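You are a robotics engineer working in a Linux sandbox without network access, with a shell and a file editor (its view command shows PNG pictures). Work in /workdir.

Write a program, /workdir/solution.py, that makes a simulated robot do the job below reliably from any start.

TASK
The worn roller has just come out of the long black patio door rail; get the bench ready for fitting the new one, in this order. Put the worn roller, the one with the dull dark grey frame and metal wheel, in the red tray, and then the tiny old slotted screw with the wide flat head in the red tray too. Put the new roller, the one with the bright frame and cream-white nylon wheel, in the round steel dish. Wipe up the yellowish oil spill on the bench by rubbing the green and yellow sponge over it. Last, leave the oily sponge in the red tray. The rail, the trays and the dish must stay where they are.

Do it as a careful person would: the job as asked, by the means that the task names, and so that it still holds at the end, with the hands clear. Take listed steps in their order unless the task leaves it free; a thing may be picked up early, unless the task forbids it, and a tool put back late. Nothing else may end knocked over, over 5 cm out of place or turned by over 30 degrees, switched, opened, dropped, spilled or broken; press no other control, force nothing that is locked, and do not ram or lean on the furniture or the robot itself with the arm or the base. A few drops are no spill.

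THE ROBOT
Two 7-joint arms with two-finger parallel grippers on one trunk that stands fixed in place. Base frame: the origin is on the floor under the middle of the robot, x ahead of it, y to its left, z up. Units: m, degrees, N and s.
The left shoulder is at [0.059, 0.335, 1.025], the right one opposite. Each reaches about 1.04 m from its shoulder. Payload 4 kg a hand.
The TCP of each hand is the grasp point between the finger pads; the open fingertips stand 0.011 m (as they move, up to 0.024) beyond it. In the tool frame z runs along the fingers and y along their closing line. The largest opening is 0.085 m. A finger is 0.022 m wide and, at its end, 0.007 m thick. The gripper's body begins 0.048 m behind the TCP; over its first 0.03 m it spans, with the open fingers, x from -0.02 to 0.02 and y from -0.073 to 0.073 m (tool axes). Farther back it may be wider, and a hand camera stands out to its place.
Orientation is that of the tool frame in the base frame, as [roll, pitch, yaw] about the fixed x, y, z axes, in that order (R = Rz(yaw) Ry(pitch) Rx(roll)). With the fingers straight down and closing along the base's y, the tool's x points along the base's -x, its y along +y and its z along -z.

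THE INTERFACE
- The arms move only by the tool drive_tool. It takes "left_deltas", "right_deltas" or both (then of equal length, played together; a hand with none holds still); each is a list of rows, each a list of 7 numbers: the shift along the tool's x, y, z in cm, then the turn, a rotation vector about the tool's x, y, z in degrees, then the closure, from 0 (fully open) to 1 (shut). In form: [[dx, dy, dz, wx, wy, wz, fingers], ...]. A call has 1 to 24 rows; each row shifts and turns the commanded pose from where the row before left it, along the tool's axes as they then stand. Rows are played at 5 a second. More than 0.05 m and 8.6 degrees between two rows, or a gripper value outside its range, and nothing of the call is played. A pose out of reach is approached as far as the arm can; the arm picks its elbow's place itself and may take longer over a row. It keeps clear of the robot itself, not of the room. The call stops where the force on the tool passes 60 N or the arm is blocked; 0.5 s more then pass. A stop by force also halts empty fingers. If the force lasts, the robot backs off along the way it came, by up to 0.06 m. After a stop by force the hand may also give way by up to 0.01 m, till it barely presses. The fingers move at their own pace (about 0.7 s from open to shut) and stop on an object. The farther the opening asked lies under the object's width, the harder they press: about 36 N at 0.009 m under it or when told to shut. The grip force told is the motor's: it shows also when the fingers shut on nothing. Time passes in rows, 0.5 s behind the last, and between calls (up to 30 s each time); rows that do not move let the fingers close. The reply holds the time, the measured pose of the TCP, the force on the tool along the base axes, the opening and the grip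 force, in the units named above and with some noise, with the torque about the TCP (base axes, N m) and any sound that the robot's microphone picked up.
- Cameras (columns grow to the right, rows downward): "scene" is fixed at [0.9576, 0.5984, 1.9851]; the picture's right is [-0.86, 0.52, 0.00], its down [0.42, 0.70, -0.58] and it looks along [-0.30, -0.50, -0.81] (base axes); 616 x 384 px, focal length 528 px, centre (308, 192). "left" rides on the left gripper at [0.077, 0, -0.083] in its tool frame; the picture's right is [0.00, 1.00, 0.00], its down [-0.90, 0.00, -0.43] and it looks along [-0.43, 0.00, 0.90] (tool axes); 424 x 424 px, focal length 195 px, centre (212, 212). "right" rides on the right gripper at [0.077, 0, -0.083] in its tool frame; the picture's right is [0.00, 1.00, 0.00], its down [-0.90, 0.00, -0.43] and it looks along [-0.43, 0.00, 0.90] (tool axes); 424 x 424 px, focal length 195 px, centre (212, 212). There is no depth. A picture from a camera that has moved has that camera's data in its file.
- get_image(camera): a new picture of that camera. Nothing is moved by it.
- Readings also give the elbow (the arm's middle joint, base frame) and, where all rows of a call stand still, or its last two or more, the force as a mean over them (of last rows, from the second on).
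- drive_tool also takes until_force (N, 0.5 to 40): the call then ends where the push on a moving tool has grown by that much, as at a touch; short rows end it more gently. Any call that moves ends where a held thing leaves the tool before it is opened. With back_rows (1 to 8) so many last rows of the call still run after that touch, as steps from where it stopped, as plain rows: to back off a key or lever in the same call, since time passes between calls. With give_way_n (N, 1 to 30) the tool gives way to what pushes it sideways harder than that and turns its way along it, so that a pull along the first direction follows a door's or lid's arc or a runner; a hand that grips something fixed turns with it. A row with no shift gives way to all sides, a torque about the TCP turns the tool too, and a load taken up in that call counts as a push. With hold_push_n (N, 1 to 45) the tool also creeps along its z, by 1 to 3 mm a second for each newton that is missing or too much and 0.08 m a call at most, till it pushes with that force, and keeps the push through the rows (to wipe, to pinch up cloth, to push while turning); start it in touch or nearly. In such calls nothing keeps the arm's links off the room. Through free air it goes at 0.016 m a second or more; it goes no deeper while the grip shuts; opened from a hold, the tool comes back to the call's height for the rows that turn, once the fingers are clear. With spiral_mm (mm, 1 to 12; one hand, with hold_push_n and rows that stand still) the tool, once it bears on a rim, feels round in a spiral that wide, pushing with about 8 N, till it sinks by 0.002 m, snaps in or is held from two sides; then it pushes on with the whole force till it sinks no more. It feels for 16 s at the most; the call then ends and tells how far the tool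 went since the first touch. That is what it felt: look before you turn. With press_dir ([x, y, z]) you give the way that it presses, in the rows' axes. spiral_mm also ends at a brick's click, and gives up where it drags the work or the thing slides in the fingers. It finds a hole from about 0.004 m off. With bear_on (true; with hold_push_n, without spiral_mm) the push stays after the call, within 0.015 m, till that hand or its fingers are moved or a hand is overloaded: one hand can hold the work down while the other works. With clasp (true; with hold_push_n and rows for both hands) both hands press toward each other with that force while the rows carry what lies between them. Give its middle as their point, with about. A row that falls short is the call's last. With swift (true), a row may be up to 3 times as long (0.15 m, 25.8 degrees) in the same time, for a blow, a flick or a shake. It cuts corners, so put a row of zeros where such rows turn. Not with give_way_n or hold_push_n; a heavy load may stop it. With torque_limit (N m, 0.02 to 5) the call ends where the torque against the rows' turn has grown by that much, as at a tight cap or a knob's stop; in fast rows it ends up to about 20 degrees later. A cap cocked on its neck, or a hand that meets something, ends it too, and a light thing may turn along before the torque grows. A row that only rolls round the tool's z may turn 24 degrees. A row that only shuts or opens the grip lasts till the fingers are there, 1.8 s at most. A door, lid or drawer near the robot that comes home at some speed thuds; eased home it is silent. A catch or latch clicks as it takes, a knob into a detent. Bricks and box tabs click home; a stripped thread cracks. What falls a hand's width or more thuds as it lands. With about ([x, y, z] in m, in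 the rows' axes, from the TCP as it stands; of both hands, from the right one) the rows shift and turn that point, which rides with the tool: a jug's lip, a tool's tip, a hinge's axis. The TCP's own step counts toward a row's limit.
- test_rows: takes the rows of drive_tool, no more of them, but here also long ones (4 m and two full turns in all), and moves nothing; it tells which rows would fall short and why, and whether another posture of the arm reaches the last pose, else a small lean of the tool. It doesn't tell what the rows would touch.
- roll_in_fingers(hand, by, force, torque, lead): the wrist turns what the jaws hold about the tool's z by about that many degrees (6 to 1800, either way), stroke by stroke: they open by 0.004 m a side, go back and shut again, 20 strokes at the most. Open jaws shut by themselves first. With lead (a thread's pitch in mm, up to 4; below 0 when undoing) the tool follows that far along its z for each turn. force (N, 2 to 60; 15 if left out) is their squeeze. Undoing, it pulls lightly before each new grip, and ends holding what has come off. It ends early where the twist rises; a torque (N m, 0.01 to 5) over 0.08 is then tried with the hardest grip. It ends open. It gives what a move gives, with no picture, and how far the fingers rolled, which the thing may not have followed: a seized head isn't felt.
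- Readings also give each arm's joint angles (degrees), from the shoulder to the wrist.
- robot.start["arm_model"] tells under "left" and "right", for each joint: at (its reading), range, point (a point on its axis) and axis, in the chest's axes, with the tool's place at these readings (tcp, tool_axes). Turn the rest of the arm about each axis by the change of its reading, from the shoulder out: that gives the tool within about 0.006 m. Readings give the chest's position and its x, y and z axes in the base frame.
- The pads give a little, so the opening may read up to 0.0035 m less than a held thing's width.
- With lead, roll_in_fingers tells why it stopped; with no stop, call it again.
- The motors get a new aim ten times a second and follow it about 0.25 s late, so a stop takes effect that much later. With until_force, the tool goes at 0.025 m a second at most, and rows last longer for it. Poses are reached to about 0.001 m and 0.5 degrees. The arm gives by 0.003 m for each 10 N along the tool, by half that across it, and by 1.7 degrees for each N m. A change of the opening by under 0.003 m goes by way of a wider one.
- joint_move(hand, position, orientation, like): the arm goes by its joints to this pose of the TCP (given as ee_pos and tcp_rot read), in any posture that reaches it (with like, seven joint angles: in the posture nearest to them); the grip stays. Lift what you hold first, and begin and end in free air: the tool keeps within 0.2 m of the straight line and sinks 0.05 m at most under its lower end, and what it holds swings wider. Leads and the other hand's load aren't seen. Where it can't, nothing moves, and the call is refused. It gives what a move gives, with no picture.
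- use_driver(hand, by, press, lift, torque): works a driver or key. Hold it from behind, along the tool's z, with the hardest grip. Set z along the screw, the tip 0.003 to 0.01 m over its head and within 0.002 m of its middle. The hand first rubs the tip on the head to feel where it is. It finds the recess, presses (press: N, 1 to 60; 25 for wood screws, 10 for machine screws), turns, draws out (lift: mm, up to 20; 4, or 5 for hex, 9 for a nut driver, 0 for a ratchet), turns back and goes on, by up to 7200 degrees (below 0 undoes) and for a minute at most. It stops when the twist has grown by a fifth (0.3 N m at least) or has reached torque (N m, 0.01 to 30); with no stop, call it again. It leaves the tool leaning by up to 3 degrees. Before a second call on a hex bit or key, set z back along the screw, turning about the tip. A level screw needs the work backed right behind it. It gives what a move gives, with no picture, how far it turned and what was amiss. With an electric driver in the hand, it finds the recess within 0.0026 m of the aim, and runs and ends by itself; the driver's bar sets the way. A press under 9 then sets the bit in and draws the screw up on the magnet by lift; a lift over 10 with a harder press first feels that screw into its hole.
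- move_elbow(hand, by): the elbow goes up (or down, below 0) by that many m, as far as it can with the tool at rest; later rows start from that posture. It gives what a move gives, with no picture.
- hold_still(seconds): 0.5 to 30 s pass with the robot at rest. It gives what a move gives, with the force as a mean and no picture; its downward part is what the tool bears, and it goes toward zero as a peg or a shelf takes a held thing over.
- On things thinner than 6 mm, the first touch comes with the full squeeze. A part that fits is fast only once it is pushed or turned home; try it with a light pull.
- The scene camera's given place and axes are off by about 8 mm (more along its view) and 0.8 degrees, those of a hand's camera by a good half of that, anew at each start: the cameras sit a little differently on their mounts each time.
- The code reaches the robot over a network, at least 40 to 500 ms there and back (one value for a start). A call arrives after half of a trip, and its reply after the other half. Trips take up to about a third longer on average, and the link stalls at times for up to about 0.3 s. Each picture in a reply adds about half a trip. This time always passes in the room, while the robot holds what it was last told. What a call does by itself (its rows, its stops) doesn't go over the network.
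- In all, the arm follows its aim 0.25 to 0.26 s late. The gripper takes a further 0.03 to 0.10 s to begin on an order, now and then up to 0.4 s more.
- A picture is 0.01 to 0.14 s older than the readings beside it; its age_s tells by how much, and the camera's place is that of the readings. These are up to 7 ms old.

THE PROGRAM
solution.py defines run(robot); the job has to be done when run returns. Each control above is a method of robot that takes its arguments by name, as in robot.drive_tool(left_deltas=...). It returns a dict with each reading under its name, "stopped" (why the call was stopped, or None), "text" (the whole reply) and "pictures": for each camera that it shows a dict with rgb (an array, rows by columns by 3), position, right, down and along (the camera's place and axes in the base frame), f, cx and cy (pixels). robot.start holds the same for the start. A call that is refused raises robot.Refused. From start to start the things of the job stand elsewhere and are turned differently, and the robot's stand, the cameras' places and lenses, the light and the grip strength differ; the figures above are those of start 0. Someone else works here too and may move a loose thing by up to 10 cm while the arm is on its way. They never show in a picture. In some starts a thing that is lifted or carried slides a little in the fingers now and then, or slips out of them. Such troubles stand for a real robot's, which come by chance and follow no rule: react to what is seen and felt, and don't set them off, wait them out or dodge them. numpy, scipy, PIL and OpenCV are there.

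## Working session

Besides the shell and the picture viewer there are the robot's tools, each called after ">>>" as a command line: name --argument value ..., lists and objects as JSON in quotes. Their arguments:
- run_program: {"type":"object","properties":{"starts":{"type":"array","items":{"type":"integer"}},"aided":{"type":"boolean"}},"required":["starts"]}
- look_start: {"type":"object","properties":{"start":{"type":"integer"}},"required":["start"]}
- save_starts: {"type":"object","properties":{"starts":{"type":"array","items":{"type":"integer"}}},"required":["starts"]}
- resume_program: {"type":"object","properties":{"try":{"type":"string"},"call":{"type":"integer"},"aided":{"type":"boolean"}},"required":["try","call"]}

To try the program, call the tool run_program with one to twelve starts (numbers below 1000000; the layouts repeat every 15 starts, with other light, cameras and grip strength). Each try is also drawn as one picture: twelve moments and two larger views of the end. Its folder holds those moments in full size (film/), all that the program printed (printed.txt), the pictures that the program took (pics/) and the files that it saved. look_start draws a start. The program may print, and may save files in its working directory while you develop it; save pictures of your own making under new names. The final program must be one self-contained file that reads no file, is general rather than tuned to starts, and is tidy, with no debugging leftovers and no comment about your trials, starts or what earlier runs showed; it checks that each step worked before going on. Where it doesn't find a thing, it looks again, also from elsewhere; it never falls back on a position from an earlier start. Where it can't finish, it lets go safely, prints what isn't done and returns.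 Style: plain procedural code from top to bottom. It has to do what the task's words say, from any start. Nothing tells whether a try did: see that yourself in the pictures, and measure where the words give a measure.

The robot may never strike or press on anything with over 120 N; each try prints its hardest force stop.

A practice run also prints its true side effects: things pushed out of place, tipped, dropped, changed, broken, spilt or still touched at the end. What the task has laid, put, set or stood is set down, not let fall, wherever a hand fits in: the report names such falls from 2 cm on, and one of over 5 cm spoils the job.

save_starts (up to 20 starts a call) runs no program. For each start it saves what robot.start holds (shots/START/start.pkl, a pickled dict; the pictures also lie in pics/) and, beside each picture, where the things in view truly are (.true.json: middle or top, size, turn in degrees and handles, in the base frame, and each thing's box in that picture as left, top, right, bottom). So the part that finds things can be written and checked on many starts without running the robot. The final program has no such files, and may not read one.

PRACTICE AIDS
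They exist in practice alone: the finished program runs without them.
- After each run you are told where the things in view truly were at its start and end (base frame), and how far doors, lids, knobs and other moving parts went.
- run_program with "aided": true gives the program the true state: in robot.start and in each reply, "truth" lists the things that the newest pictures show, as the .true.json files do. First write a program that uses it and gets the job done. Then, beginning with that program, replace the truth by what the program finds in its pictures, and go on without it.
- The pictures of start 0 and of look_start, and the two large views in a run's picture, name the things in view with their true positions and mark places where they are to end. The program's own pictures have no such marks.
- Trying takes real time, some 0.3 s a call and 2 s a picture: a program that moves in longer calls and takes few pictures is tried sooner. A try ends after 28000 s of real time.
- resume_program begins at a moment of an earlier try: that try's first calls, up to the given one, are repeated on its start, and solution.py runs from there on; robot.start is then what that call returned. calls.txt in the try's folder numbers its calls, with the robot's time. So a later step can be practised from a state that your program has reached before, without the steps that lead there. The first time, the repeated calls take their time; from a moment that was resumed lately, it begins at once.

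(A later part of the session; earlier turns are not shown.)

```bash
cd /workdir; ls; ls runs | tail -30; wc -l src/*; cat src/1_head.py
```

```text
bak
bexp.sh
build.sh
cal.py
clean.py
col.py
collect.py
crop.py
dbg.py
debug.py
droptest.py
ed.py
ev.py
exp.py
exphead.py
fin.py
kin.err
kin.log
kin.py
kin0.log
mont.py
movetest.py
o1.py
o2.py
o3.py
ortho.py
pics
rect.py
runs
shots
solution.py
src
start0
t1.py
t10.py
t10b.py
t11.py
t12.py
t13.py
t14.py
t15.py
t16.py
t17.py
t18.py
t19.py
t2.py
t20.py
t21.py
t22.py
t23.py
t24.py
t3.py
t4.py
t5.py
t6.py
t7.py
t8.py
t8b.py
t9.py
tile.py
tr.sh
trk.py
v
036_start158744
036_start169815
036_start180886
036_start191957
036_start70006
036_start81247
036_start92318
037_start201
037_start202
037_start205
037_start207
037_start208
037_start209
037_start210
037_start214
037_start223
037_start224
038_start214
039_start328504
039_start350977
039_start411294
039_start454193
039_start542399
039_start544821
039_start551101
039_start652442
039_start665486
039_start757730
039_start761113
039_start821043
  228 src/1_head.py
  436 src/2_vision.py
   85 src/3_map.py
  174 src/4_motion.py
  237 src/5_plan.py
  203 src/6_look.py
  340 src/7_task.py
 1703 total
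"""Clear the bench for fitting a new patio door roller.

Lengths are in m, angles in degrees. A hand's pose is [x, y, z, heading, pitch]: the heading
points to the side where the hand's camera sits, and the pitch swings the fingers that way.
A thing's place holds "at" (the middle of its foot), "yaw" and "side" (-1 if it lies turned over).
"""
from functools import lru_cache
from itertools import product

import cv2
import numpy as np
from scipy import fft, ndimage
from scipy.optimize import least_squares, minimize
from scipy.spatial.transform import Rotation

HANDS = ("right", "left")
WIDE_OPEN = 0.085
TOOL_LENGTH = 0.3095                    # from the wrist to the TCP
UPPER_ARM, FOREARM = 0.421, 0.314
LONGEST_SPAN = 0.725                    # from the shoulder to the wrist
CAMERA_AT = np.array([0.077, 0.0, -0.083])
CAMERA_AXES = np.array([[0, 1, 0], [-0.9026, 0, -0.4305], [-0.4305, 0, 0.9026]]).T
USUAL_BENCH_HEIGHT = 0.86               # a first guess; the bench is then felt
MAP_HALF, MAP_CELL, MAP_LAYERS = 0.56, 0.002, 30
SEARCH_RADIUS = 0.45
HEAVIEST = 2.8                          # N; nothing that is to be picked up weighs as much
HOVER = 0.05                            # the last look at a thing is from this far before the grip
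# Where the left camera goes for the look round (the right one mirrors it): ahead, aside, turn, pitch.
SURVEY = [(-0.2, 0.23, 45, 25), (0.02, 0.26, -45, 15), (0.21, 0.18, 0, 30), (0.01, 0.05, 60, 15),
          (-0.19, 0.04, -10, 35)]
# How far past the rail's middle the screwdriver's tip goes under it, stroke by stroke.
SWEEP_DEPTHS = (-0.002, 0.016, 0.034, -0.005)
UP = np.array([0.0, 0.0, 1.0])

state = {}


class GiveUp(Exception):
    """The job cannot be taken any further."""


class Slipped(Exception):
    """The held thing has left the fingers."""


# ---------------------------------------------------------------- geometry

def wrap(angle):
    return (angle + 180.0) % 360.0 - 180.0


def ramp(value, low, high):
    return np.clip((value - low) / (high - low), 0.0, 1.0)


def bearing(vector):
    return np.degrees(np.arctan2(vector[1], vector[0]))


def apart(a, b):
    return float(np.hypot(a[0] - b[0], a[1] - b[1]))


def spin(yaw):
    c, s = np.cos(np.radians(yaw)), np.sin(np.radians(yaw))
    return np.array([[c, -s, 0], [s, c, 0], [0, 0, 1]])


def tool_axes(pose):
    c, s = np.cos(np.radians(pose[4])), np.sin(np.radians(pose[4]))
    return spin(pose[3]) @ np.array([[c, 0, s], [0, -1, 0], [s, 0, -c]])


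def shifted(pose, by):
    return np.r_[pose[:3] + by, pose[3:]]


def circle(radius, x=0.0, y=0.0, first=0, last=360):
    turn = np.radians(np.linspace(first, last, 37))
    return np.c_[x + radius * np.cos(turn), y + radius * np.sin(turn)]


def rectangle(length, width):
    return np.array([[1, 1], [-1, 1], [-1, -1], [1, -1], [1, 1]]) * [length / 2, width / 2]


def along_lines(lines, step):
    """Evenly spread points on the lines, and the lines' direction (radians) at each."""
    points, directions = [], []
    for line in lines:
        legs = np.diff(line, axis=0)
        ends = np.r_[0, np.cumsum(np.hypot(*legs.T))]
        marks = np.arange(step / 2, ends[-1], step)
        points.append(np.c_[np.interp(marks, ends, line[:, 0]), np.interp(marks, ends, line[:, 1])])
        directions.append(np.arctan2(legs[:, 1], legs[:, 0])[np.searchsorted(ends, marks) - 1])
    return np.vstack(points), np.concatenate(directions)


def placed(place, points, height=0.0):
    """Flat points in a thing's own axes, as points in the base frame."""
    points = np.atleast_2d(points) * [1, place["side"]]
    return place["at"] + np.c_[points, np.full(len(points), height)] @ spin(place["yaw"]).T


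def level_grid(centre, half, cell, z):
    steps = np.arange(-round(half / cell), round(half / cell) + 1) * cell
    return np.stack(np.broadcast_arrays(centre[0] + steps, centre[1] + steps[:, None], z), -1).astype(np.float32)


# ---------------------------------------------------------------- shapes of the things and the hand

ROLLER_LINES = [
    np.array([[-27.3, 14.4], [17, 14.4], [19.5, 11.5], [20, 0.5], [27, -4], [27, -7], [12, -7.5], [7, -9],
              [3, -14], [-24, -14.2], [-27.3, -11], [-27.3, 14.4]]) / 1000,
    circle(0.0175, -0.0208, -0.0096, 112, 345),
    circle(0.0033, -0.0208, -0.0096),
    circle(0.0025, 0.013, -0.0008)]
# How red and how yellow the frame and the wheel are beside the bench.
ROLLER_HUES = {"worn roller": [[-0.055, -0.01], [0.05, 0.18]], "new roller": [[-0.01, 0.0], [0.03, 0.08]]}
SCREW_LINES = [circle(0.006), rectangle(0.011, 0.0022)]
HANDLE_LINE = np.array([[0, 5], [-6, 12], [-13, 12], [-20, 10], [-40, 14], [-98, 14], [-105, 7], [-105, -7], [-98, -14],
                        [-40, -14], [-20, -10], [-13, -12], [-6, -12], [0, -5], [0, 5]]) / 1000
SHAFT_LENGTH = 0.105
RAIL_WIDTH, RAIL_TOP = 0.058, 0.052
RAIL_GAP = 0.024                        # the rail lies on boards this thick
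RAIL_OVERHANG = 0.109                   # and stands out this far over the first one
TRAY_SIZE = np.array([0.15, 0.12])
SPONGE_SIZE = np.array([0.09, 0.06])
SCRAP_HEIGHT = 0.012                    # allowed for what lies in the red tray already
LIP = 0.006                             # height of the bench's front edge
FLOOR = 0.004                           # thickness of the tray's and the dish's floor

# lines: the edges seen from above, at height "top"; tone: the colour that shows them; cell: the
# fineness of the search; span: the turn after which the thing looks the same; least: a passing score
SHAPES = {
    "red tray": dict(lines=[rectangle(*TRAY_SIZE)], top=0.030, tone="red", cell=0.002, span=180, least=0.3),
    "blue tray": dict(lines=[rectangle(0.11, 0.075)], top=0.016, tone="blue", cell=0.002, span=180, least=0.3),
    "dish": dict(lines=[circle(0.0745)], top=0.043, tone="light", cell=0.0015, span=0, least=0.2),
    "sponge": dict(lines=[rectangle(*SPONGE_SIZE)], top=0.031, tone="green", cell=0.002, span=180, least=0.3),
    "screwdriver": dict(lines=[HANDLE_LINE], top=0.014, tone="blue", cell=0.002, span=360, least=0.45),
    "worn roller": dict(lines=ROLLER_LINES, top=0.013, tone="light", cell=0.001, span=360, least=0.26),
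    "new roller": dict(lines=ROLLER_LINES, top=0.013, tone="light", cell=0.001, span=360, least=0.285),
    "screw": dict(lines=SCREW_LINES, top=0.0155, tone="light", cell=0.0007, span=180, least=0.265),
}

# The pads close along the thing's y on the point "at", "height" over its foot, and reach "depth" under that point.
# They are told to close to "squeeze", hold nothing under "least", and let go by opening to "release".
# To slide the thing they press on the point "handle", "spread" apart.
ROLLER_GRIP = dict(at=[-0.0195, -0.0063], height=0.008, depth=0.0055, width=0.0415, squeeze=0, least=0.02,
                   release=0.047, handle=[-0.009, 0], spread=0.005)
GRIPS = {
    "worn roller": ROLLER_GRIP,
    "new roller": ROLLER_GRIP,
    "screw": dict(at=[0, 0], height=0.0075, depth=0.005, width=0.012, squeeze=0, least=0.0007, release=0.02),
    "sponge": dict(at=[0, 0], height=0.023, depth=0.009, width=0.06, squeeze=0.04, least=0.03, release=0.069,
                   handle=[0, 0], spread=0.03),
    "screwdriver": dict(at=[-0.05, 0], height=0.014, depth=0.011, width=0.028, squeeze=0, least=0.015, release=0.036),
}


def finger_reach(width):
    """How far the fingertips stand beyond the TCP at this opening."""
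    return np.sqrt(0.0575 ** 2 - (width / 2 - 0.0057) ** 2) - 0.033


def hand_parts(width):
    """The gripper as prisms along the tool's x: (first x, last x, outline in y and z)."""
    y, z = width / 2, finger_reach(width)
    finger = [
        (0.011, [[y, z], [y + 0.0075, z], [y + 0.014, z - 0.02], [y + 0.024, z - 0.038], [y, z - 0.038]]),
        (0.0135, [[y + 0.001, z - 0.037], [y + 0.024, z - 0.037], [y + 0.032, z - 0.05],
                  [0.062 + y / 6, -0.064 - y / 2], [0.035, -0.095], [0.01, -0.078]]),
        (0.0195, [[y + 0.002, z - 0.039], [y + 0.013, z - 0.039], [y + 0.013, z - 0.049],
                  [0.02, -0.083], [0.007, -0.078]])]
    parts = [(-half, half, np.array(outline + outline[:1]) * [sign, 1]) for half, outline in finger for sign in (1, -1)]
    return parts + [(-0.032, 0.032, rectangle(0.066, 0.03) - [0, 0.078])]


BODY_PARTS = [(-0.038, 0.038, rectangle(0.076, 0.08) - [0, 0.115]),
              (-0.053, -0.03, rectangle(0.045, 0.05) - [0, 0.107]),
              (0.05, 0.105, rectangle(0.05, 0.05) - [0, 0.095]),
              (-0.046, 0.085, rectangle(0.092, 0.06) - [0, 0.18])]


@lru_cache(maxsize=None)
def hand_points(width):
    """Points all over the gripper's skin, in the tool frame."""
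    clouds = []
    for parts, step in ((hand_parts(width), 0.005), (BODY_PARTS, 0.014)):
        for first, last, outline in parts:
            ring = np.vstack([outline, along_lines([outline], step)[0]])
            for x in np.linspace(first, last, int((last - first) / step / 2) + 2):
                clouds.append(np.c_[np.full(len(ring), x), ring])
    return np.vstack(clouds)


def footprint(name):
    hull = cv2.convexHull(np.vstack(SHAPES[name]["lines"]).astype(np.float32))[:, 0].astype(float)
    return np.vstack([hull, hull[:1]])


def prisms(name):
    """The thing as upright convex prisms: (outline, bottom, top)."""
    if name == "rail":
        return [(rectangle(0.8, 0.0435) + [0.4, 0.0073], RAIL_GAP, RAIL_TOP),
                (rectangle(0.773, RAIL_WIDTH) + [0.4135, 0], RAIL_GAP, RAIL_TOP)]
    if name == "board":
        return [(rectangle(0.15, 0.165), 0, RAIL_GAP)]
    top = SHAPES[name]["top"]
    if name == "screwdriver":
        return [(footprint(name), 0, 2 * top), (rectangle(SHAFT_LENGTH, 0.008) + [SHAFT_LENGTH / 2, 0], 0.01, 0.017)]
    return [(footprint(name), 0, top)]


def skins(name, place, step=0.005):
    """Points round the bottom and the top of each of the thing's prisms."""
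    clouds = []
    for outline, bottom, top in prisms(name):
        ring = np.vstack([outline, along_lines([outline], step)[0]])
        clouds.append(np.vstack([placed(place, ring, bottom), placed(place, ring, top)]))
    return clouds


def local(place, points):
    """Points of the base frame in a thing's own axes."""
    return (points - place["at"]) @ spin(place["yaw"])
```

```bash
cd /workdir; cat src/7_task.py
```

```text
# ---------------------------------------------------------------- picking up and setting down

def lift(name, hand, way_in):
    """Lifts what the fingers hold, unless it proves too heavy to be the thing. Returns whether it did."""
    gripped = pose_of(hand)
    state["held"] = holding(name, hand, gripped)
    place = state["places"].pop(name)
    cloud = posed(hand_cloud(hand), gripped) + 0.003 * UP
    way = max((UP, (UP + way_in) / 2, way_in),
              key=lambda way: min(0.008, *(room(cloud + part * HOVER * way) for part in (0.25, 0.5, 0.75, 1))))
    go(hand, shifted(gripped, 0.003 * UP + 0.015 * way), 0.006)
    if np.linalg.norm(state["robot"].hold_still(seconds=1.0)[hand + "_wrist_force"]) < HEAVIEST:
        go(hand, shifted(gripped, 0.003 * UP + HOVER * way), 0.01)
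        return True
    state["held"], state["places"][name] = None, place
    go(hand, gripped, 0.004, until_force=8)
    return False


def close_on(name, grip):
    """Goes in from the hovering pose, grips and lifts. Returns whether the thing is held."""
    hand, pose, way, wanted = grip["hand"], grip["pose"], grip["way"], GRIPS[name]
    set_opening(hand, grip["opening"])
    if not travel(hand, shifted(pose, HOVER * way)):
        return False
    bumped = go(hand, shifted(pose, 0.02 * way), 0.005, until_force=5)
    if not bumped:
        settle(hand, shifted(pose, 0.02 * way))
        bumped = go(hand, pose, 0.004, until_force=4)
    if bumped and np.linalg.norm(pose_of(hand)[:3] - pose[:3]) < 0.004:
        bumped = go(hand, shifted(pose_of(hand), 0.004 * way))
    if not bumped:
        if name == "screw" and go(hand, shifted(pose, -0.008 * UP), 0.002, until_force=3):
            go(hand, shifted(pose_of(hand), (finger_reach(0) - finger_reach(grip["opening"]) + 0.0008) * UP))
        set_opening(hand, wanted["squeeze"], 4)
        if grips_something(hand, name) and width_of(hand) < wanted["width"] + 0.01 and lift(name, hand, way):
            return True
        set_opening(hand, grip["opening"])
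    go(hand, shifted(pose, HOVER * way))
    return False


def drag(name, hand, track):
    """Slides the thing along the track, with the fingertips on its top."""
    place = state["places"][name]
    if not seen_again(name, [look_before(name, hand, shifted(track[0], 0.07 * UP))]):
        return
    set_opening(hand, GRIPS[name]["spread"])
    go(hand, shifted(track[0], 0.015 * UP))
    settle(hand, shifted(track[0], 0.015 * UP))
    go(hand, shifted(track[0], -0.008 * UP), 0.002, until_force=3)
    sunk = (pose_of(hand)[2] - track[0][2]) * UP
    press(hand, [shifted(pose, sunk) for pose in track[:1] * 2 + track], 4)
    go(hand, shifted(track[-1], 0.05 * UP))
    set_opening(hand, WIDE_OPEN)
    expected = place["at"] + track[-1][:3] - track[0][:3]
    state["places"][name] = spot(name, [look(hand)], expected, 0.05) or search(name, expected)


def make_grippable(name):
    """Sweeps out, slides along or makes room round a thing that cannot be gripped as it lies."""
    places = state["places"]
    slide = "handle" in GRIPS[name] and plan_drag(name)
    if slide:
        drag(name, *slide)
    elif name == "screw" and abs(local(places["rail"], places[name]["at"])[1]) < RAIL_WIDTH:
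        places[name] = sweep_under_rail()
    elif name != "sponge" and apart(places["sponge"]["at"], places[name]["at"]) < 0.13:
        deliver(pick_up("sponge", "bench"))
    else:
        raise GiveUp(f"the {name} is out of reach")


def pick_up(name, target):
    """Ends with the thing in a hand. Returns where that hand is to take it."""
    views = []
    for _ in range(30):
        grip = plan_grip(name, target)
        if not grip:
            views = []
            make_grippable(name)
        elif len(views) < 2 or (len(views) < 4 and grip["hand"] != state["working"]):
            lookout = shifted(grip["pose"], HOVER * grip["way"])
            if not views:
                lookout = shifted(lookout, 0.03 * UP - 0.035 * tool_axes(lookout)[:, 2])
            views.append(look_before(name, grip["hand"], lookout, grip["opening"]))
            views = views if seen_again(name, views) else []
        elif close_on(name, grip):
            return grip["goal"]
        else:
            views = []
    raise GiveUp(f"the {name} could not be gripped")


def sponge_comes_along(hand):
    """Whether the sponge looks larger than it would if it still lay where it was let go."""
    foot = state["places"]["sponge"]["at"]
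    green = share([look(hand)], "green", level_grid(foot, 0.1, 0.002, foot[2] + SHAPES["sponge"]["top"]))[0] > 0.5
    return green.sum() * 0.002 ** 2 > 1.18 * SPONGE_SIZE.prod()


def part_from_sponge(hand, pose):
    """Draws the opened fingers up. If the foam catches on one, they go back down and wriggle free."""
    for twist in (4, 6, 8, 10):
        go(hand, shifted(pose, 0.025 * UP), 0.008)
        if not sponge_comes_along(hand):
            return
        go(hand, shifted(pose, -0.004 * UP), 0.004, until_force=3)
        drive(hand, [pose_of(hand) + [0, 0, 0, turn, 0] for turn in (twist, twist, -twist, -twist, 0)], until_force=4)


def set_down(pose):
    """Lowers the held thing till it rests, lets go and draws back."""
    held = state["held"]
    hand, name = held["hand"], held["name"]
    travel(hand, shifted(pose, 0.045 * UP))
    settle(hand, shifted(pose, 0.045 * UP))
    if not go(hand, shifted(pose, 0.012 * UP), 0.005, until_force=4):
        go(hand, shifted(pose, -0.004 * UP), 0.002, until_force=3)
    here = pose_of(hand)
    if state["reading"][hand + "_wrist_force"][2] > 1.2:
        go(hand, shifted(here, 0.001 * UP))
    place = dict(at=posed(held["foot"], here), yaw=here[3] + held["turn"], side=held["side"], score=0.0)
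    state["held"] = None
    set_opening(hand, GRIPS[name]["release"], 3)
    while state["reading"][hand + "_grasp_force"] > 0.5 and state["opening"][hand] < WIDE_OPEN:
        set_opening(hand, state["opening"][hand] + 0.004)
    state["places"][name] = place
    if name == "sponge":
        part_from_sponge(hand, here)
    go(hand, shifted(here, 0.06 * UP), 0.012)


def look_past_load(point):
    """A picture of the point, taken so that the held thing does not hide it."""
    hand = state["held"]["hand"]
    pose = pose_of(hand)
    pose[2] += state["bench"] + 0.075 - posed(load_of(hand), pose)[:, 2].min()
    pose[3] = outward(hand, point) + np.clip(wrap(pose[3] - outward(hand, point)), -60, 60)
    eye = posed(CAMERA_AT, pose)
    ahead = (eye[2] - point[2]) * np.tan(np.radians(0.8 * pose[4]))
    travel(hand, shifted(pose, (point - eye - spin(pose[3]) @ [ahead, 0, 0]) * [1, 1, 0]))
    return watchful_look(hand)


def check_container(name):
    """Makes sure where the tray or the dish stands before the held thing goes into it."""
    view = look_past_load(state["places"][name]["at"] + 0.03 * UP)
    known = state["places"][name]["at"]
    seen = spot(name, [view], known, 0.012) or spot(name, look_round(known, 0.26, (-80, 0, 80)), known, 0.15)
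    if seen and apart(seen["at"], known) > 0.0035:
        note_place(name, seen)


def deliver(target):
    """Sets the held thing down in the target or, if this grip does not allow that, at a handy spot of the bench."""
    build_map()
    if target in ("red tray", "dish"):
        check_container(target)
        build_map()
    for goal in (target, "bench"):
        pose = plan_landing(state["held"], goal)[0]
        if pose is not None:
            return set_down(pose)
    raise GiveUp(f"there is no room for the {state['held']['name']}")


def look_after(name):
    """Looks where the thing lies that was just let go."""
    hand, left_at = state["working"], state["places"][name]["at"]
    set_opening(hand, WIDE_OPEN)
    state["places"][name] = spot(name, [watchful_look(hand, name)], left_at, 0.035) or search(name, left_at)


def lies_in(name, target):
    place = state["places"][name]
    if target == "home":
        return apart(place["at"], state["home"]["at"]) < 0.03 and abs(wrap(place["yaw"] - state["home"]["yaw"])) < 18
    return container_at(place["at"]) == target


def recover():
    """After a slip: lifts the empty hand clear and finds where the thing has gone."""
    held, state["held"] = state["held"], None
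    hand, name = held["hand"], held["name"]
    print(f"The {name} slipped out of the fingers.")
    here = pose_of(hand)
    go(hand, shifted(here, 0.05 * UP))
    set_opening(hand, WIDE_OPEN)
    state["places"][name] = search(name, posed(held["foot"], here))


def move_to(name, target):
    for _ in range(7):
        try:
            deliver(target if state["held"] else pick_up(name, target))
            look_after(name)
        except Slipped:
            recover()
        if lies_in(name, target):
            return
    raise GiveUp(f"the {name} did not get to its place")


# ---------------------------------------------------------------- the job

def sweep_under_rail():
    """Borrows the screwdriver to sweep out the gap under the rail, where no finger fits. Returns the screw's place."""
    if "screwdriver" not in state["places"] or state["sweeps"] == 3:
        raise GiveUp("the screw is nowhere to be seen or cannot be got at")
    state["sweeps"] += 1
    state.setdefault("home", state["places"]["screwdriver"])
    state["places"].pop("screw", None)
    for _ in range(3):
        try:
            goal = pick_up("screwdriver", "rail")
            build_map()
            hand, poses = state["held"]["hand"], plan_sweep(state["held"])[0]
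            if goal == "rail" and poses:
                sweep(hand, poses)
                break
            deliver("bench")
        except Slipped:
            recover()
    move_to("screwdriver", "home")
    return search("screw", placed(state["places"]["rail"], [-0.06, 0])[0])


def sweep(hand, poses):
    """Feels for the bench with the screwdriver's tip, then takes the tip through the poses just above it."""
    shaft, across, _ = spin(poses[0][3] + state["held"]["turn"]).T
    travel(hand, shifted(poses[0], 0.06 * UP))
    go(hand, shifted(poses[0], 0.015 * UP), 0.008)
    for rise in np.arange(0.011, 0, -0.0015):
        go(hand, shifted(poses[0], rise * UP))
        if np.dot(state["reading"][hand + "_wrist_torque"], across) < -0.11:
            break
    rise = (pose_of(hand)[2] + 0.0015 - poses[0][2]) * UP
    for pose in poses:
        if go(hand, shifted(pose, rise), 0.004, until_force=5):
            break
    here = pose_of(hand)
    go(hand, shifted(here, shaft * np.dot(poses[0][:3] - here[:3], shaft)), 0.004)
    go(hand, shifted(pose_of(hand), 0.06 * UP), 0.008)


def find_screw():
    state["places"]["screw"] = (identify_screw(state["specks"])
                                or identify_screw(lone_specks(survey(0.22), state["centre"], SEARCH_RADIUS))
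                                or sweep_under_rail())


def rub(hand, poses):
    """Sets the held sponge on the bench and rubs it through the poses."""
    travel(hand, shifted(poses[0], 0.02 * UP))
    go(hand, shifted(poses[0], -0.008 * UP), 0.003, until_force=4)
    sunk = (pose_of(hand)[2] - poses[0][2]) * UP
    track = [pose for start, end in zip(poses, poses[1:]) for pose in steps_between(hand, start, end, 0.012)]
    press(hand, [shifted(pose, sunk) for pose in track], 6)
    go(hand, shifted(pose_of(hand), 0.05 * UP))


def oil_left():
    """The points of the spill that still show oil."""
    spill = state["spill"]
    view = look_past_load(spill.mean(0))
    drops = oil_patches(without_things([view]), spill.mean(0), 0.08, 0.00002)
    drops = [drop for drop in drops if min(apart(drop.mean(0), point) for point in spill) < 0.012]
    return np.vstack(drops + [np.zeros((0, 3))])


def wipe_spill():
    state["oil"] = state["spill"]
    for _ in range(8):
        try:
            if not state["held"]:
                pick_up("sponge", "oil")
            build_map()
            poses = plan_rub(state["held"])
            if not poses:
                deliver("bench")
                continue
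            rub(state["held"]["hand"], poses)
            state["oil"] = oil_left()
            if not len(state["oil"]):
                return
        except Slipped:
            recover()
    raise GiveUp("some oil will not come off")


def check_all():
    """A last look into the tray and the dish; what has come out meanwhile goes back in."""
    places = state["places"]
    for target, names in (("dish", ("new roller",)), ("red tray", ("worn roller", "screw", "sponge"))):
        look_round(places[target]["at"], 0.26, (0,))
        view = watchful_look(state["working"])
        for name in names:
            known, may_be_hidden = places[name], name in ("worn roller", "screw")
            seen = spot(name, [view], known["at"], 0.06 if name == "screw" else 0.012)
            places[name] = seen or (known if may_be_hidden else search(name, known["at"]))
            if not lies_in(name, target):
                move_to(name, target)


def finish():
    """Sets down whatever is still held and takes the hands clear."""
    try:
        if state["held"]:
            deliver("home" if state["held"]["name"] == "screwdriver" else "bench")
    except (GiveUp, Slipped):
        state["held"] = None
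    if state["working"]:
        park(state["working"])


def run(robot):
    state.clear()
    state.update(robot=robot, reading=robot.start, mount={}, bench=USUAL_BENCH_HEIGHT, places={}, map=None, held=None,
                 working=None, opening=dict.fromkeys(HANDS, WIDE_OPEN), scrap=[], sweeps=0)
    to_do = ["worn roller into the red tray", "screw into the red tray", "new roller into the dish",
             "wiping up the oil", "sponge into the red tray", "the last check"]
    try:
        get_to_know_bench()
        move_to("worn roller", "red tray")
        to_do.pop(0)
        find_screw()
        move_to("screw", "red tray")
        to_do.pop(0)
        move_to("new roller", "dish")
        to_do.pop(0)
        wipe_spill()
        to_do.pop(0)
        move_to("sponge", "red tray")
        to_do.pop(0)
        check_all()
        print("The job is done.")
    except (GiveUp, robot.Refused) as reason:
        print(f"Stopped: {reason}. Not done: {'; '.join(to_do)}.")
    finish()
```

```bash
cd /workdir; cat src/2_vision.py
```

```text
# ---------------------------------------------------------------- pictures

def project(view, points):
    seen = (points - view["eye"].astype(points.dtype)) @ view["axes"].astype(points.dtype)
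    return view["middle"].astype(points.dtype) + view["f"] * seen[..., :2] / np.maximum(seen[..., 2:], 0.005)


def rays(view, pixels):
    out = np.c_[(pixels - view["middle"]) / view["f"], np.ones(len(pixels))] @ view["axes"].T
    return out / np.linalg.norm(out, axis=1, keepdims=True)


def resample(image, pixels, border=cv2.BORDER_CONSTANT):
    return cv2.remap(image, pixels.astype(np.float32), None, cv2.INTER_LINEAR, borderMode=border)


def remount(view, error):
    """The view with its camera shifted and turned on its mount."""
    return dict(view, eye=view["eye"] + view["axes"] @ error[:3],
                axes=view["axes"] @ Rotation.from_rotvec(error[3:]).as_matrix())


def blanked(view, solids, margin):
    """The view without the pixels that these convex solids cover."""
    free = np.ones_like(view["free"])
    for solid in solids:
        ahead = solid[(solid - view["eye"]) @ view["axes"][:, 2] > 0.005]
        if len(ahead) > 2:
            cv2.fillConvexPoly(free, cv2.convexHull(project(view, ahead).round().astype(np.int32)), 0)
    return dict(view, free=view["free"] * cv2.erode(free, np.ones((margin, margin), np.uint8)))


def without_things(views, *kept):
    """The views without the pixels of the known things, save those named."""
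    solids = [skin for name, place in state["places"].items() if name not in kept for skin in skins(name, place, 0.02)]
    return [blanked(view, solids + scrap_skins(), 7) for view in views]


def scrap_skins():
    """What lay in the red tray from the start."""
    return [np.vstack([placed(state["places"]["red tray"], piece, z) for z in (FLOOR, SCRAP_HEIGHT)])
            for piece in state["scrap"]]


def beside_bench(rgb):
    """The colours as parts of the bare bench's colour; what is overexposed is taken to be colourless."""
    greys = rgb.reshape(-1, 3)[::7] + 1
    greys = greys[greys.min(1) >= 0.7 * greys.max(1)]
    sound = greys[greys.max(1) < 250]
    cast = np.median(sound[sound[:, 1] >= np.percentile(sound[:, 1], 70)], axis=0)
    parts = rgb * (cast[1] / cast / np.percentile(greys[:, 1], 85)).astype(np.float32)
    return np.where(rgb < 250, parts, parts.max(2, keepdims=True))


def make_view(camera, picture, width=WIDE_OPEN, load=np.zeros((0, 3))):
    """A picture with its camera's true place, its colours relative to the bench, and what the hand leaves free."""
    light = np.log((beside_bench(np.asarray(picture["rgb"], np.float32)) + 0.05) / 1.05)
    view = dict(camera=camera, picture=picture, eye=np.array(picture["position"], float), f=float(picture["f"]),
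                axes=np.array([picture["right"], picture["down"], picture["along"]], float).T,
                middle=np.array([picture["cx"], picture["cy"]]) - 0.5,
                light=light, free=np.ones(light.shape[:2], np.float32))
    if camera == "scene":
        return view
    error = state["mount"].get(camera, np.zeros(6))
    on_tool = remount(dict(view, eye=CAMERA_AT, axes=CAMERA_AXES), error)
    solids = [np.array([[x, *corner] for x in (first, last) for corner in outline])
              for first, last, outline in hand_parts(width)]
    free = blanked(on_tool, solids + [load], 11 if camera in state["mount"] else 35)["free"]
    return remount(dict(view, free=free), error)


def tone(view, kind):
    """How much each pixel has of the named colour."""
    light = view["light"]
    if kind == "light":
        return light
    level, red, blue = light[..., 1], light[..., 0] - light[..., 1], light[..., 2] - light[..., 1]
    if kind == "red":
        return ramp(red, 0.24, 0.5) * ramp(blue, -0.45, -0.3)
    if kind == "green":
        return ramp(np.minimum(-red, -blue), 0.1, 0.3)
    if kind == "blue":
        return ramp(np.minimum(-red, blue), 0.06, 0.2)
    if kind == "dark":
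        return ramp(-level, 0.4, 1.3) * ramp(-abs(red), -0.35, -0.2)
    if kind == "oil":
        return ramp(-blue, 0.04, 0.12) * ramp(blue, -0.4, -0.3) * ramp(-abs(red), -0.1, -0.05) * ramp(level, -0.8, -0.6)
    return np.maximum(ramp(np.hypot(red, blue), 0.1, 0.2), ramp(-level, 0.75, 1.05))       # not bench


def sight(view, pixels, cells=5):
    """1 where the view shows the grid's cells with some room round them, else 0."""
    return cv2.erode((resample(view["free"], pixels) > 0.99).astype(np.float32), np.ones((cells, cells), np.uint8))


def share(views, kind, grid):
    """For each point of the grid: its mean tone, and the number of views that show it."""
    total = count = 0
    for view in views:
        pixels = project(view, grid)
        seen = sight(view, pixels, 1)
        total, count = total + seen * resample(tone(view, kind), pixels), count + seen
    return total / np.maximum(count, 1), count


def disc(radius):
    return cv2.getStructuringElement(cv2.MORPH_ELLIPSE, (2 * int(radius) + 1,) * 2)


def opened(mask, radius):
    """The mask without its parts that a disc of this radius (in cells) does not fit into."""
    return cv2.morphologyEx(mask.astype(np.uint8), cv2.MORPH_OPEN, disc(radius))


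def peaks(score, grid, centre, radius):
    """The cells within the radius where the score peaks, the highest first."""
    near = np.linalg.norm(grid[..., :2] - centre[:2], axis=-1) <= radius
    rows, columns = np.nonzero(near & (score == ndimage.maximum_filter(score * near, 11)) & (score > 1e-4))
    return [(rows[k], columns[k]) for k in np.argsort(-score[rows, columns])]


def patches(mask, grid, least_cells):
    """The mask's connected patches as lists of points, the largest first."""
    _, labels, stats, _ = cv2.connectedComponentsWithStats(mask.astype(np.uint8))
    areas = stats[1:, cv2.CC_STAT_AREA]
    return [grid[labels == k + 1].astype(float) for k in np.argsort(-areas) if areas[k] >= least_cells]


# ---------------------------------------------------------------- how the cameras sit on their mounts

def landmarks(view, grid, cell):
    """Features of the view as seen from straight above: points, descriptors and pixels."""
    pixels = project(view, grid)
    grey = np.clip(np.exp(resample(view["light"].mean(2), pixels)) * 200, 0, 255).astype(np.uint8)
    steep = np.linalg.norm(grid[..., :2] - view["eye"][:2], axis=-1) < 1.3 * (view["eye"][2] - grid[0, 0, 2])
    sift = cv2.SIFT_create(900, contrastThreshold=0.015)
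    found = sift.detect(grey, (sight(view, pixels, 9) * steep).astype(np.uint8))
    keys = list({key.pt: cv2.KeyPoint(*key.pt, key.size, 0, key.response, key.octave)
                 for key in found if key.size < 14}.values())
    if len(keys) < 2:
        return None
    keys, descriptors = sift.compute(grey, keys)
    points = grid[0, 0] + np.c_[(np.array([key.pt for key in keys]) - 0.25) * cell, np.zeros(len(keys))]
    return points, descriptors, project(view, points)


def calibrate(views):
    """The mount errors with which the rays to the same features meet best."""
    marks = [landmarks(view, level_grid(view["eye"], 0.38, 0.001, state["bench"] + 0.01), 0.001) for view in views]
    pairs = []
    for i, j in zip(*np.triu_indices(len(views), 1)):
        if marks[i] is None or marks[j] is None:
            continue
        (points_a, a, pixels_a), (points_b, b, pixels_b) = marks[i], marks[j]
        unlike = np.sqrt(np.maximum((a ** 2).sum(1)[:, None] + (b ** 2).sum(1) - 2 * a @ b.T, 0))
        unlike[np.linalg.norm(points_a[:, None] - points_b, axis=-1) > 0.06] = 1000
        best, ranked = unlike.argmin(1), np.sort(unlike, axis=1)
        sure = (unlike.argmin(0)[best] == np.arange(len(a))) & (ranked[:, 0] < np.minimum(240, 0.8 * ranked[:, 1]))
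        if sure.any():
            pairs.append((i, j, pixels_a[sure], pixels_b[best[sure]]))
    spread = np.tile([0.004, 0.004, 0.008, 0.007, 0.007, 0.007], 2)

    def misses(errors, softness):
        fixed = [remount(view, errors.reshape(2, 6)[HANDS.index(view["camera"])]) for view in views]
        out = [errors / spread]
        for i, j, pixels_a, pixels_b in pairs:
            a, b, base = rays(fixed[i], pixels_a), rays(fixed[j], pixels_b), fixed[j]["eye"] - fixed[i]["eye"]
            across_a, across_b = np.cross(base, a), np.cross(base, b)
            miss = fixed[i]["f"] * (across_a * b).sum(1) / np.sqrt((across_a ** 2 + across_b ** 2).sum(1) + 1e-9)
            out.append(np.sign(miss) * np.sqrt(np.log1p((miss / softness) ** 2)))
        return np.concatenate(out)

    errors = np.zeros(12)
    for softness in (4, 1.5, 0.6, 0.35):
        errors = least_squares(misses, errors, x_scale=spread, max_nfev=15, args=(softness,)).x
    return dict(zip(HANDS, errors.reshape(2, 6)))


# ---------------------------------------------------------------- finding things

def edge_field(views, kind, grid, cell):
    """The edges that the views show in the grid's plane, as complex numbers of twice their direction."""
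    total = weights = 0
    for view in views:
        pixels = project(view, grid)
        distance = np.linalg.norm(grid - view["eye"].astype(np.float32), axis=-1)
        pixel = float(view["eye"][2] - grid[0, 0, 2]) * 1.1 / view["f"]
        image = cv2.GaussianBlur(tone(view, kind), (0, 0), max(0.6, 0.7 * cell / pixel))
        flat = np.atleast_3d(resample(image, pixels, cv2.BORDER_REPLICATE))
        slope = (np.gradient(flat, axis=0) - 1j * np.gradient(flat, axis=1)) * max(1.0, pixel / cell)
        strongest = cv2.dilate((abs(slope) ** 2).mean(2), np.ones((3, 3), np.uint8))
        faint = 0.025 if kind == "light" else 0.1
        weight = sight(view, pixels) / distance ** 3
        total, weights = total + weight * (slope ** 2).mean(2) / (strongest + faint ** 2), weights + weight
    return (total / (weights + 1.0)).astype(np.complex64)


def outline_places(name, views, centre, radius, foot, count=1):
    """The places within the radius where the thing's outline and colour fit the views best, the best first."""
    shape = SHAPES[name]
    cell = shape["cell"] * (1.5 if radius > 0.2 else 1)
    points, directions = along_lines(shape["lines"], cell / 2)
    size = np.linalg.norm(points, axis=1).max()
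    grid = level_grid(centre, radius + size + 3 * cell, cell, foot + shape["top"])
    field = edge_field(views, shape["tone"], grid, cell)
    if shape["tone"] != "light":
        body = (share(views, shape["tone"], grid)[0] > 0.5).astype(np.uint8)
        field *= cv2.dilate(cv2.erode(body, disc(0.006 / cell)), disc(0.024 / cell))

    def template(yaw, side):
        offsets = (points * [1, side]) @ spin(yaw)[:2, :2].T / cell
        return offsets, np.exp(-2j * (side * directions + np.radians(yaw))) / len(points)

    def misfit(guess, side):
        offsets, weights = template(np.degrees(guess[2] * cell / size), side)
        return -(ndimage.map_coordinates(field, (offsets + guess[:2]).T[::-1], order=1) * weights).real.sum()

    cells, padded = len(field), fft.next_fast_len(len(field))
    spectrum = fft.fft2(ndimage.gaussian_filter(field, 0.6), (padded, padded))
    yaws = np.arange(0, max(shape["span"], 1), max(2.0, np.degrees(3 * cell / size)))
    turns = [(yaw, side) for yaw in yaws for side in ((1, -1) if "roller" in name else (1,))]
    best, which = np.full((cells, cells), -1.0, np.float32), np.zeros((cells, cells), int)
    for k, (yaw, side) in enumerate(turns):
        offsets, weights = template(yaw, side)
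        kernel = np.zeros((padded, padded), np.complex64)
        np.add.at(kernel, tuple(np.round(-offsets).astype(int).T[::-1]), weights)
        score = fft.ifft2(spectrum * fft.fft2(kernel)).real[:cells, :cells]
        which[score > best] = k
        best = np.maximum(best, score)
    places = []
    for row, column in peaks(best, grid, centre, radius)[:count + 2]:
        yaw, side = turns[which[row, column]]
        guess = np.array([column, row, np.radians(yaw) * size / cell])
        fit = minimize(misfit, guess, (side,), "Nelder-Mead",
                       options=dict(initial_simplex=guess + np.eye(4, 3), xatol=0.03, fatol=0.001))
        places.append(dict(at=np.r_[grid[0, 0, :2] + fit.x[:2] * cell, foot], side=side, score=-fit.fun,
                           yaw=wrap(np.degrees(fit.x[2] * cell / size)) if shape["span"] else 0.0))
    return sorted(places, key=lambda place: -place["score"])[:count]


def dark_bars(views):
    """Long dark patches as wide as the rail, the darkest first, as (the end toward the work, the direction)."""
    grid = level_grid(state["centre"], 0.6, 0.003, state["bench"] + RAIL_TOP - 0.012)
    dark, count = share(views, "dark", grid)
    bars = []
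    for least in (0.85, 0.7, 0.55, 0.4, 0.25):
        for patch in patches(opened((dark > least) & (count > 1), 6), grid, 600):
            middle = patch[:, :2].mean(0)
            along, across = np.linalg.svd(patch[:, :2] - middle, full_matrices=False)[2]
            along = along * np.sign(along @ (middle - state["centre"][:2]))
            if abs(np.ptp(patch[:, :2] @ across) - RAIL_WIDTH) < 0.02 and np.ptp(patch[:, :2] @ along) > 0.18:
                bars.append((middle + along * ((patch[:, :2] - middle) @ along).min(), along))
    return bars


def find_rail(views):
    """The rail's free end, and how far beside the rail the bench's dark front edge runs."""
    gains = [(tone(view, "dark") - 0.25) * view["free"] for view in views]

    def as_place(guess):
        return dict(at=np.r_[guess[:2] / 1000, state["bench"]], yaw=guess[2] / 5, side=1)

    def misfit(guess):
        solids = skins("rail", as_place(guess), 0.05)
        return -sum((gain * (1 - blanked(view, solids, 1)["free"])).sum() for gain, view in zip(gains, views))

    fits = []
    for end, along in dark_bars(views)[:2]:
        guess = np.r_[(end - 0.04 * along) * 1000, bearing(along) * 5]          # the worn roller hides the very end
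        for stride in (8, -6, 4):
            guess = minimize(misfit, guess, method="Nelder-Mead",
                             options=dict(initial_simplex=guess + stride * np.eye(4, 3), xatol=0.3, fatol=5)).x
        fits.append(guess)
    if not fits:
        return None
    rail = as_place(min(fits, key=misfit))
    rail["at"] = placed(rail, [-0.002, 0])[0]                                   # the sawn end is bright
    offsets = np.arange(0.05, 0.3, 0.002)
    lines = np.array([placed(rail, np.c_[np.linspace(-0.35, -0.05, 30), np.full(30, y)]) for y in offsets])
    trim = share(views, "dark", lines)[0].mean(1) > 0.6
    return dict(rail, edge=offsets[trim.argmax() if trim.any() else -1])


def on_bench(points, margin=0.004):
    rail = state["places"]["rail"]
    return local(rail, points)[..., 1] < rail["edge"] - margin


def specks(views, centre, radius, height):
    """Small marks with plain ground all round them, as (strength, point), the strongest first."""
    grid = level_grid(centre, radius + 0.025, 0.001, height)
    inner, ring = disc(8) / disc(8).sum(), disc(19) - np.pad(disc(17), 2)
    total = weights = 0
    for view in views:
        pixels = project(view, grid)
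        other = (resample(tone(view, "other"), pixels) > 0.5).astype(np.uint8)
        _, labels, stats, _ = cv2.connectedComponentsWithStats(other)
        other[stats[labels, cv2.CC_STAT_AREA] < 180] = 0
        plain = sight(view, pixels) * (1 - cv2.dilate(other, disc(4))) * on_bench(grid)
        grey = resample(view["light"].mean(2), pixels)
        ground = cv2.GaussianBlur(grey * plain, (0, 0), 3) / (cv2.GaussianBlur(plain, (0, 0), 3) + 1e-4)
        detail = np.minimum(abs(cv2.GaussianBlur(grey, (0, 0), 0.7) - ground), 0.15) * plain
        cover = cv2.filter2D(plain, -1, inner)
        inside = cv2.filter2D(detail, -1, inner) / (cover + 0.01)
        around = cv2.dilate(cv2.GaussianBlur(detail, (0, 0), 2.5), ring)
        weight = ramp(cover, 0.4, 0.9) / np.linalg.norm(grid - view["eye"].astype(np.float32), axis=-1) ** 3
        total, weights = total + weight * (inside - 0.7 * around), weights + weight
    strength = total / (weights + 15)
    return [(strength[peak], grid[peak].astype(float)) for peak in peaks(strength, grid, centre, radius)[:12]]


def stands_alone(view, clear_view, point):
    """1 if the view shows a small mark here that joins on to nothing, -1 if part of something larger, else 0."""
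    grid = level_grid(point, 0.03, 0.001, point[2])
    pixels, distance = project(view, grid), np.linalg.norm(grid - point, axis=-1)
    grey = resample(view["light"].mean(2), pixels, cv2.BORDER_REPLICATE)
    detail = abs(cv2.GaussianBlur(grey, (0, 0), 0.7) - cv2.GaussianBlur(grey, (0, 0), 2))
    detail *= sight(clear_view, pixels, 11) * on_bench(grid, 0.014)
    distinct = detail > max(0.022, 0.2 * detail[distance < 0.007].max())
    labels = cv2.connectedComponents(cv2.dilate(distinct.astype(np.uint8), disc(1)))[1]
    mark = np.isin(labels, labels[(distance < 0.005) & (labels > 0)])
    if distance[mark].max(initial=0) > 0.022:
        return -1
    return int(mark.any() and sight(view, pixels, 11)[mark].all())


def lone_specks(views, centre, radius):
    """The specks within this circle that are not the tip of some tool, as (strength, point), the strongest first."""
    clear_views = without_things(views, "screw")

    def alone(point):
        return radius < 0.02 or sum(stands_alone(view, clear_view, point) / np.linalg.norm(view["eye"] - point) ** 3
                                    for view, clear_view in zip(views, clear_views)) > 0

    return [(strength, point) for strength, point in specks(clear_views, centre, radius, state["bench"] + 0.01)
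            if strength > 0.011 and not state["clutter"][map_mask(point[None], 0.006)].max() > 0.002 and alone(point)]


def oil_patches(views, centre, radius, least_area):
    """Yellowish patches that lie flat on the bench, the largest first."""
    grid = level_grid(centre, radius, 0.002, state["bench"])
    oil = opened(share(views, "oil", grid)[0] > 0.55, np.sqrt(least_area) / 0.006)
    return patches(oil, grid, least_area / 0.002 ** 2)


def lumps_in_tray(views):
    """The patches of the red tray's floor that something covers, the largest first."""
    tray = state["places"]["red tray"]
    grid = level_grid(tray["at"], 0.1, 0.001, state["bench"] + FLOOR + 0.003)
    inside = (abs(local(tray, grid)[..., :2]) < TRAY_SIZE / 2 - 0.008).all(-1)

    def shows_tray(view):
        red, count = share([view], "red", grid)
        return red[inside].sum() >= 0.7 * count[inside].sum()

    red, count = share(filter(shows_tray, views), "red", grid)
    return patches(opened(inside & (red < 0.5) & (count > 0), 1), grid, 30)


def roller_colours(views, place):
    """How light, how red and how yellow a roller's frame (first row) and its wheel are; None if they are hidden."""
    frame = np.vstack([circle(0.006, -0.015, 0.005), circle(0.006, 0.002, 0.004)])
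    wheel = circle(0.0135, -0.0208, -0.0096, 140, 320)
    colours = []
    for part in (frame, wheel):
        pixels = [project(view, placed(place, part, 0.012)[None]) for view in views]
        seen = np.vstack([resample(view["light"], at)[sight(view, at, 1) > 0] for view, at in zip(views, pixels)])
        if not len(seen):
            return None
        red, level, blue = seen.T
        colours.append(np.median([level, red - level, level - blue], axis=1))
    return np.array(colours)


def looks_like(name, views, place):
    """Whether the colours at this place are that roller's; the new one is far lighter than the worn one."""
    colours = roller_colours(views, place)
    if colours is None:
        return place["score"] > 0.3
    lightness = (colours[:, 0].mean() + 0.38) * (1 if name == "new roller" else -1)
    return abs(colours[:, 1:] - ROLLER_HUES[name]).max() < 0.095 and lightness > (0.0 if len(views) > 2 else -0.25)


def ground_heights(centre, radius):
    """The heights at which a thing may lie within this circle."""
    along, across, _ = local(state["places"]["rail"], centre)
    by_rail = along > -radius and abs(across) < radius + 0.06
    return state["bench"] + np.array([0, RAIL_GAP, RAIL_TOP] if by_rail else [0])


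def container_at(point):
    places = state["places"]
    if (abs(local(places["red tray"], point)[:2]) < TRAY_SIZE / 2).all():
        return "red tray"
    return "dish" if apart(places["dish"]["at"], point) < 0.07 else "bench"


def spot(name, views, centre, radius):
    """The thing's place within this circle, or None if the views do not show it there."""
    if name == "screw":
        return spot_screw(views, centre, radius)
    views = without_things(views, name, "rail", "red tray", "dish")
    feet = ground_heights(centre, radius) if name in GRIPS else [state["bench"]]
    found = [place for foot in feet for place in outline_places(name, views, centre, radius, foot, 4)]
    for place in sorted(found, key=lambda place: -place["score"]):
        along, across, height = local(state["places"]["rail"], place["at"])
        borne = height < 0.01 or (along > 0 and abs(across) < (0.035 if height > 0.04 else 0.1))
        if place["score"] < SHAPES[name]["least"] or not borne or not on_bench(place["at"]):
            continue
        if name in ROLLER_HUES and not looks_like(name, views, place):
            continue
        if name in GRIPS and container_at(place["at"]) != "bench":
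            place = (outline_places(name, views, place["at"], 0.008, state["bench"] + FLOOR) or [place])[0]
        return place
    return None


def spot_screw(views, centre, radius):
    """A speck with a slotted round head, or else a distinct one, as a fallen screw hides its slot."""
    found = lone_specks(views, centre, radius)
    found += [(1.0, lump.mean(0)) for lump in lumps_in_tray(without_things(views, "screw", "red tray"))
              if len(lump) < 450 and apart(lump.mean(0), centre) < radius]
    fallen = []
    for strength, point in found:
        foot = state["bench"] + FLOOR * (container_at(point) != "bench")
        clear_views = without_things(views, "screw", container_at(point))
        for place in outline_places("screw", clear_views, point, 0.008, foot):
            if place["score"] > SHAPES["screw"]["least"]:
                return place
        if strength > 0.024 and not state["clutter"][map_mask(point[None], 0.006)].any():
            if container_at(point) == "bench":
                point = next((low for _, low in specks(clear_views, point, 0.01, foot + 0.004)), point)
            fallen.append(dict(at=np.r_[point[:2], foot], yaw=0.0, side=1, score=0.0))
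    return next(iter(fallen), None)
```

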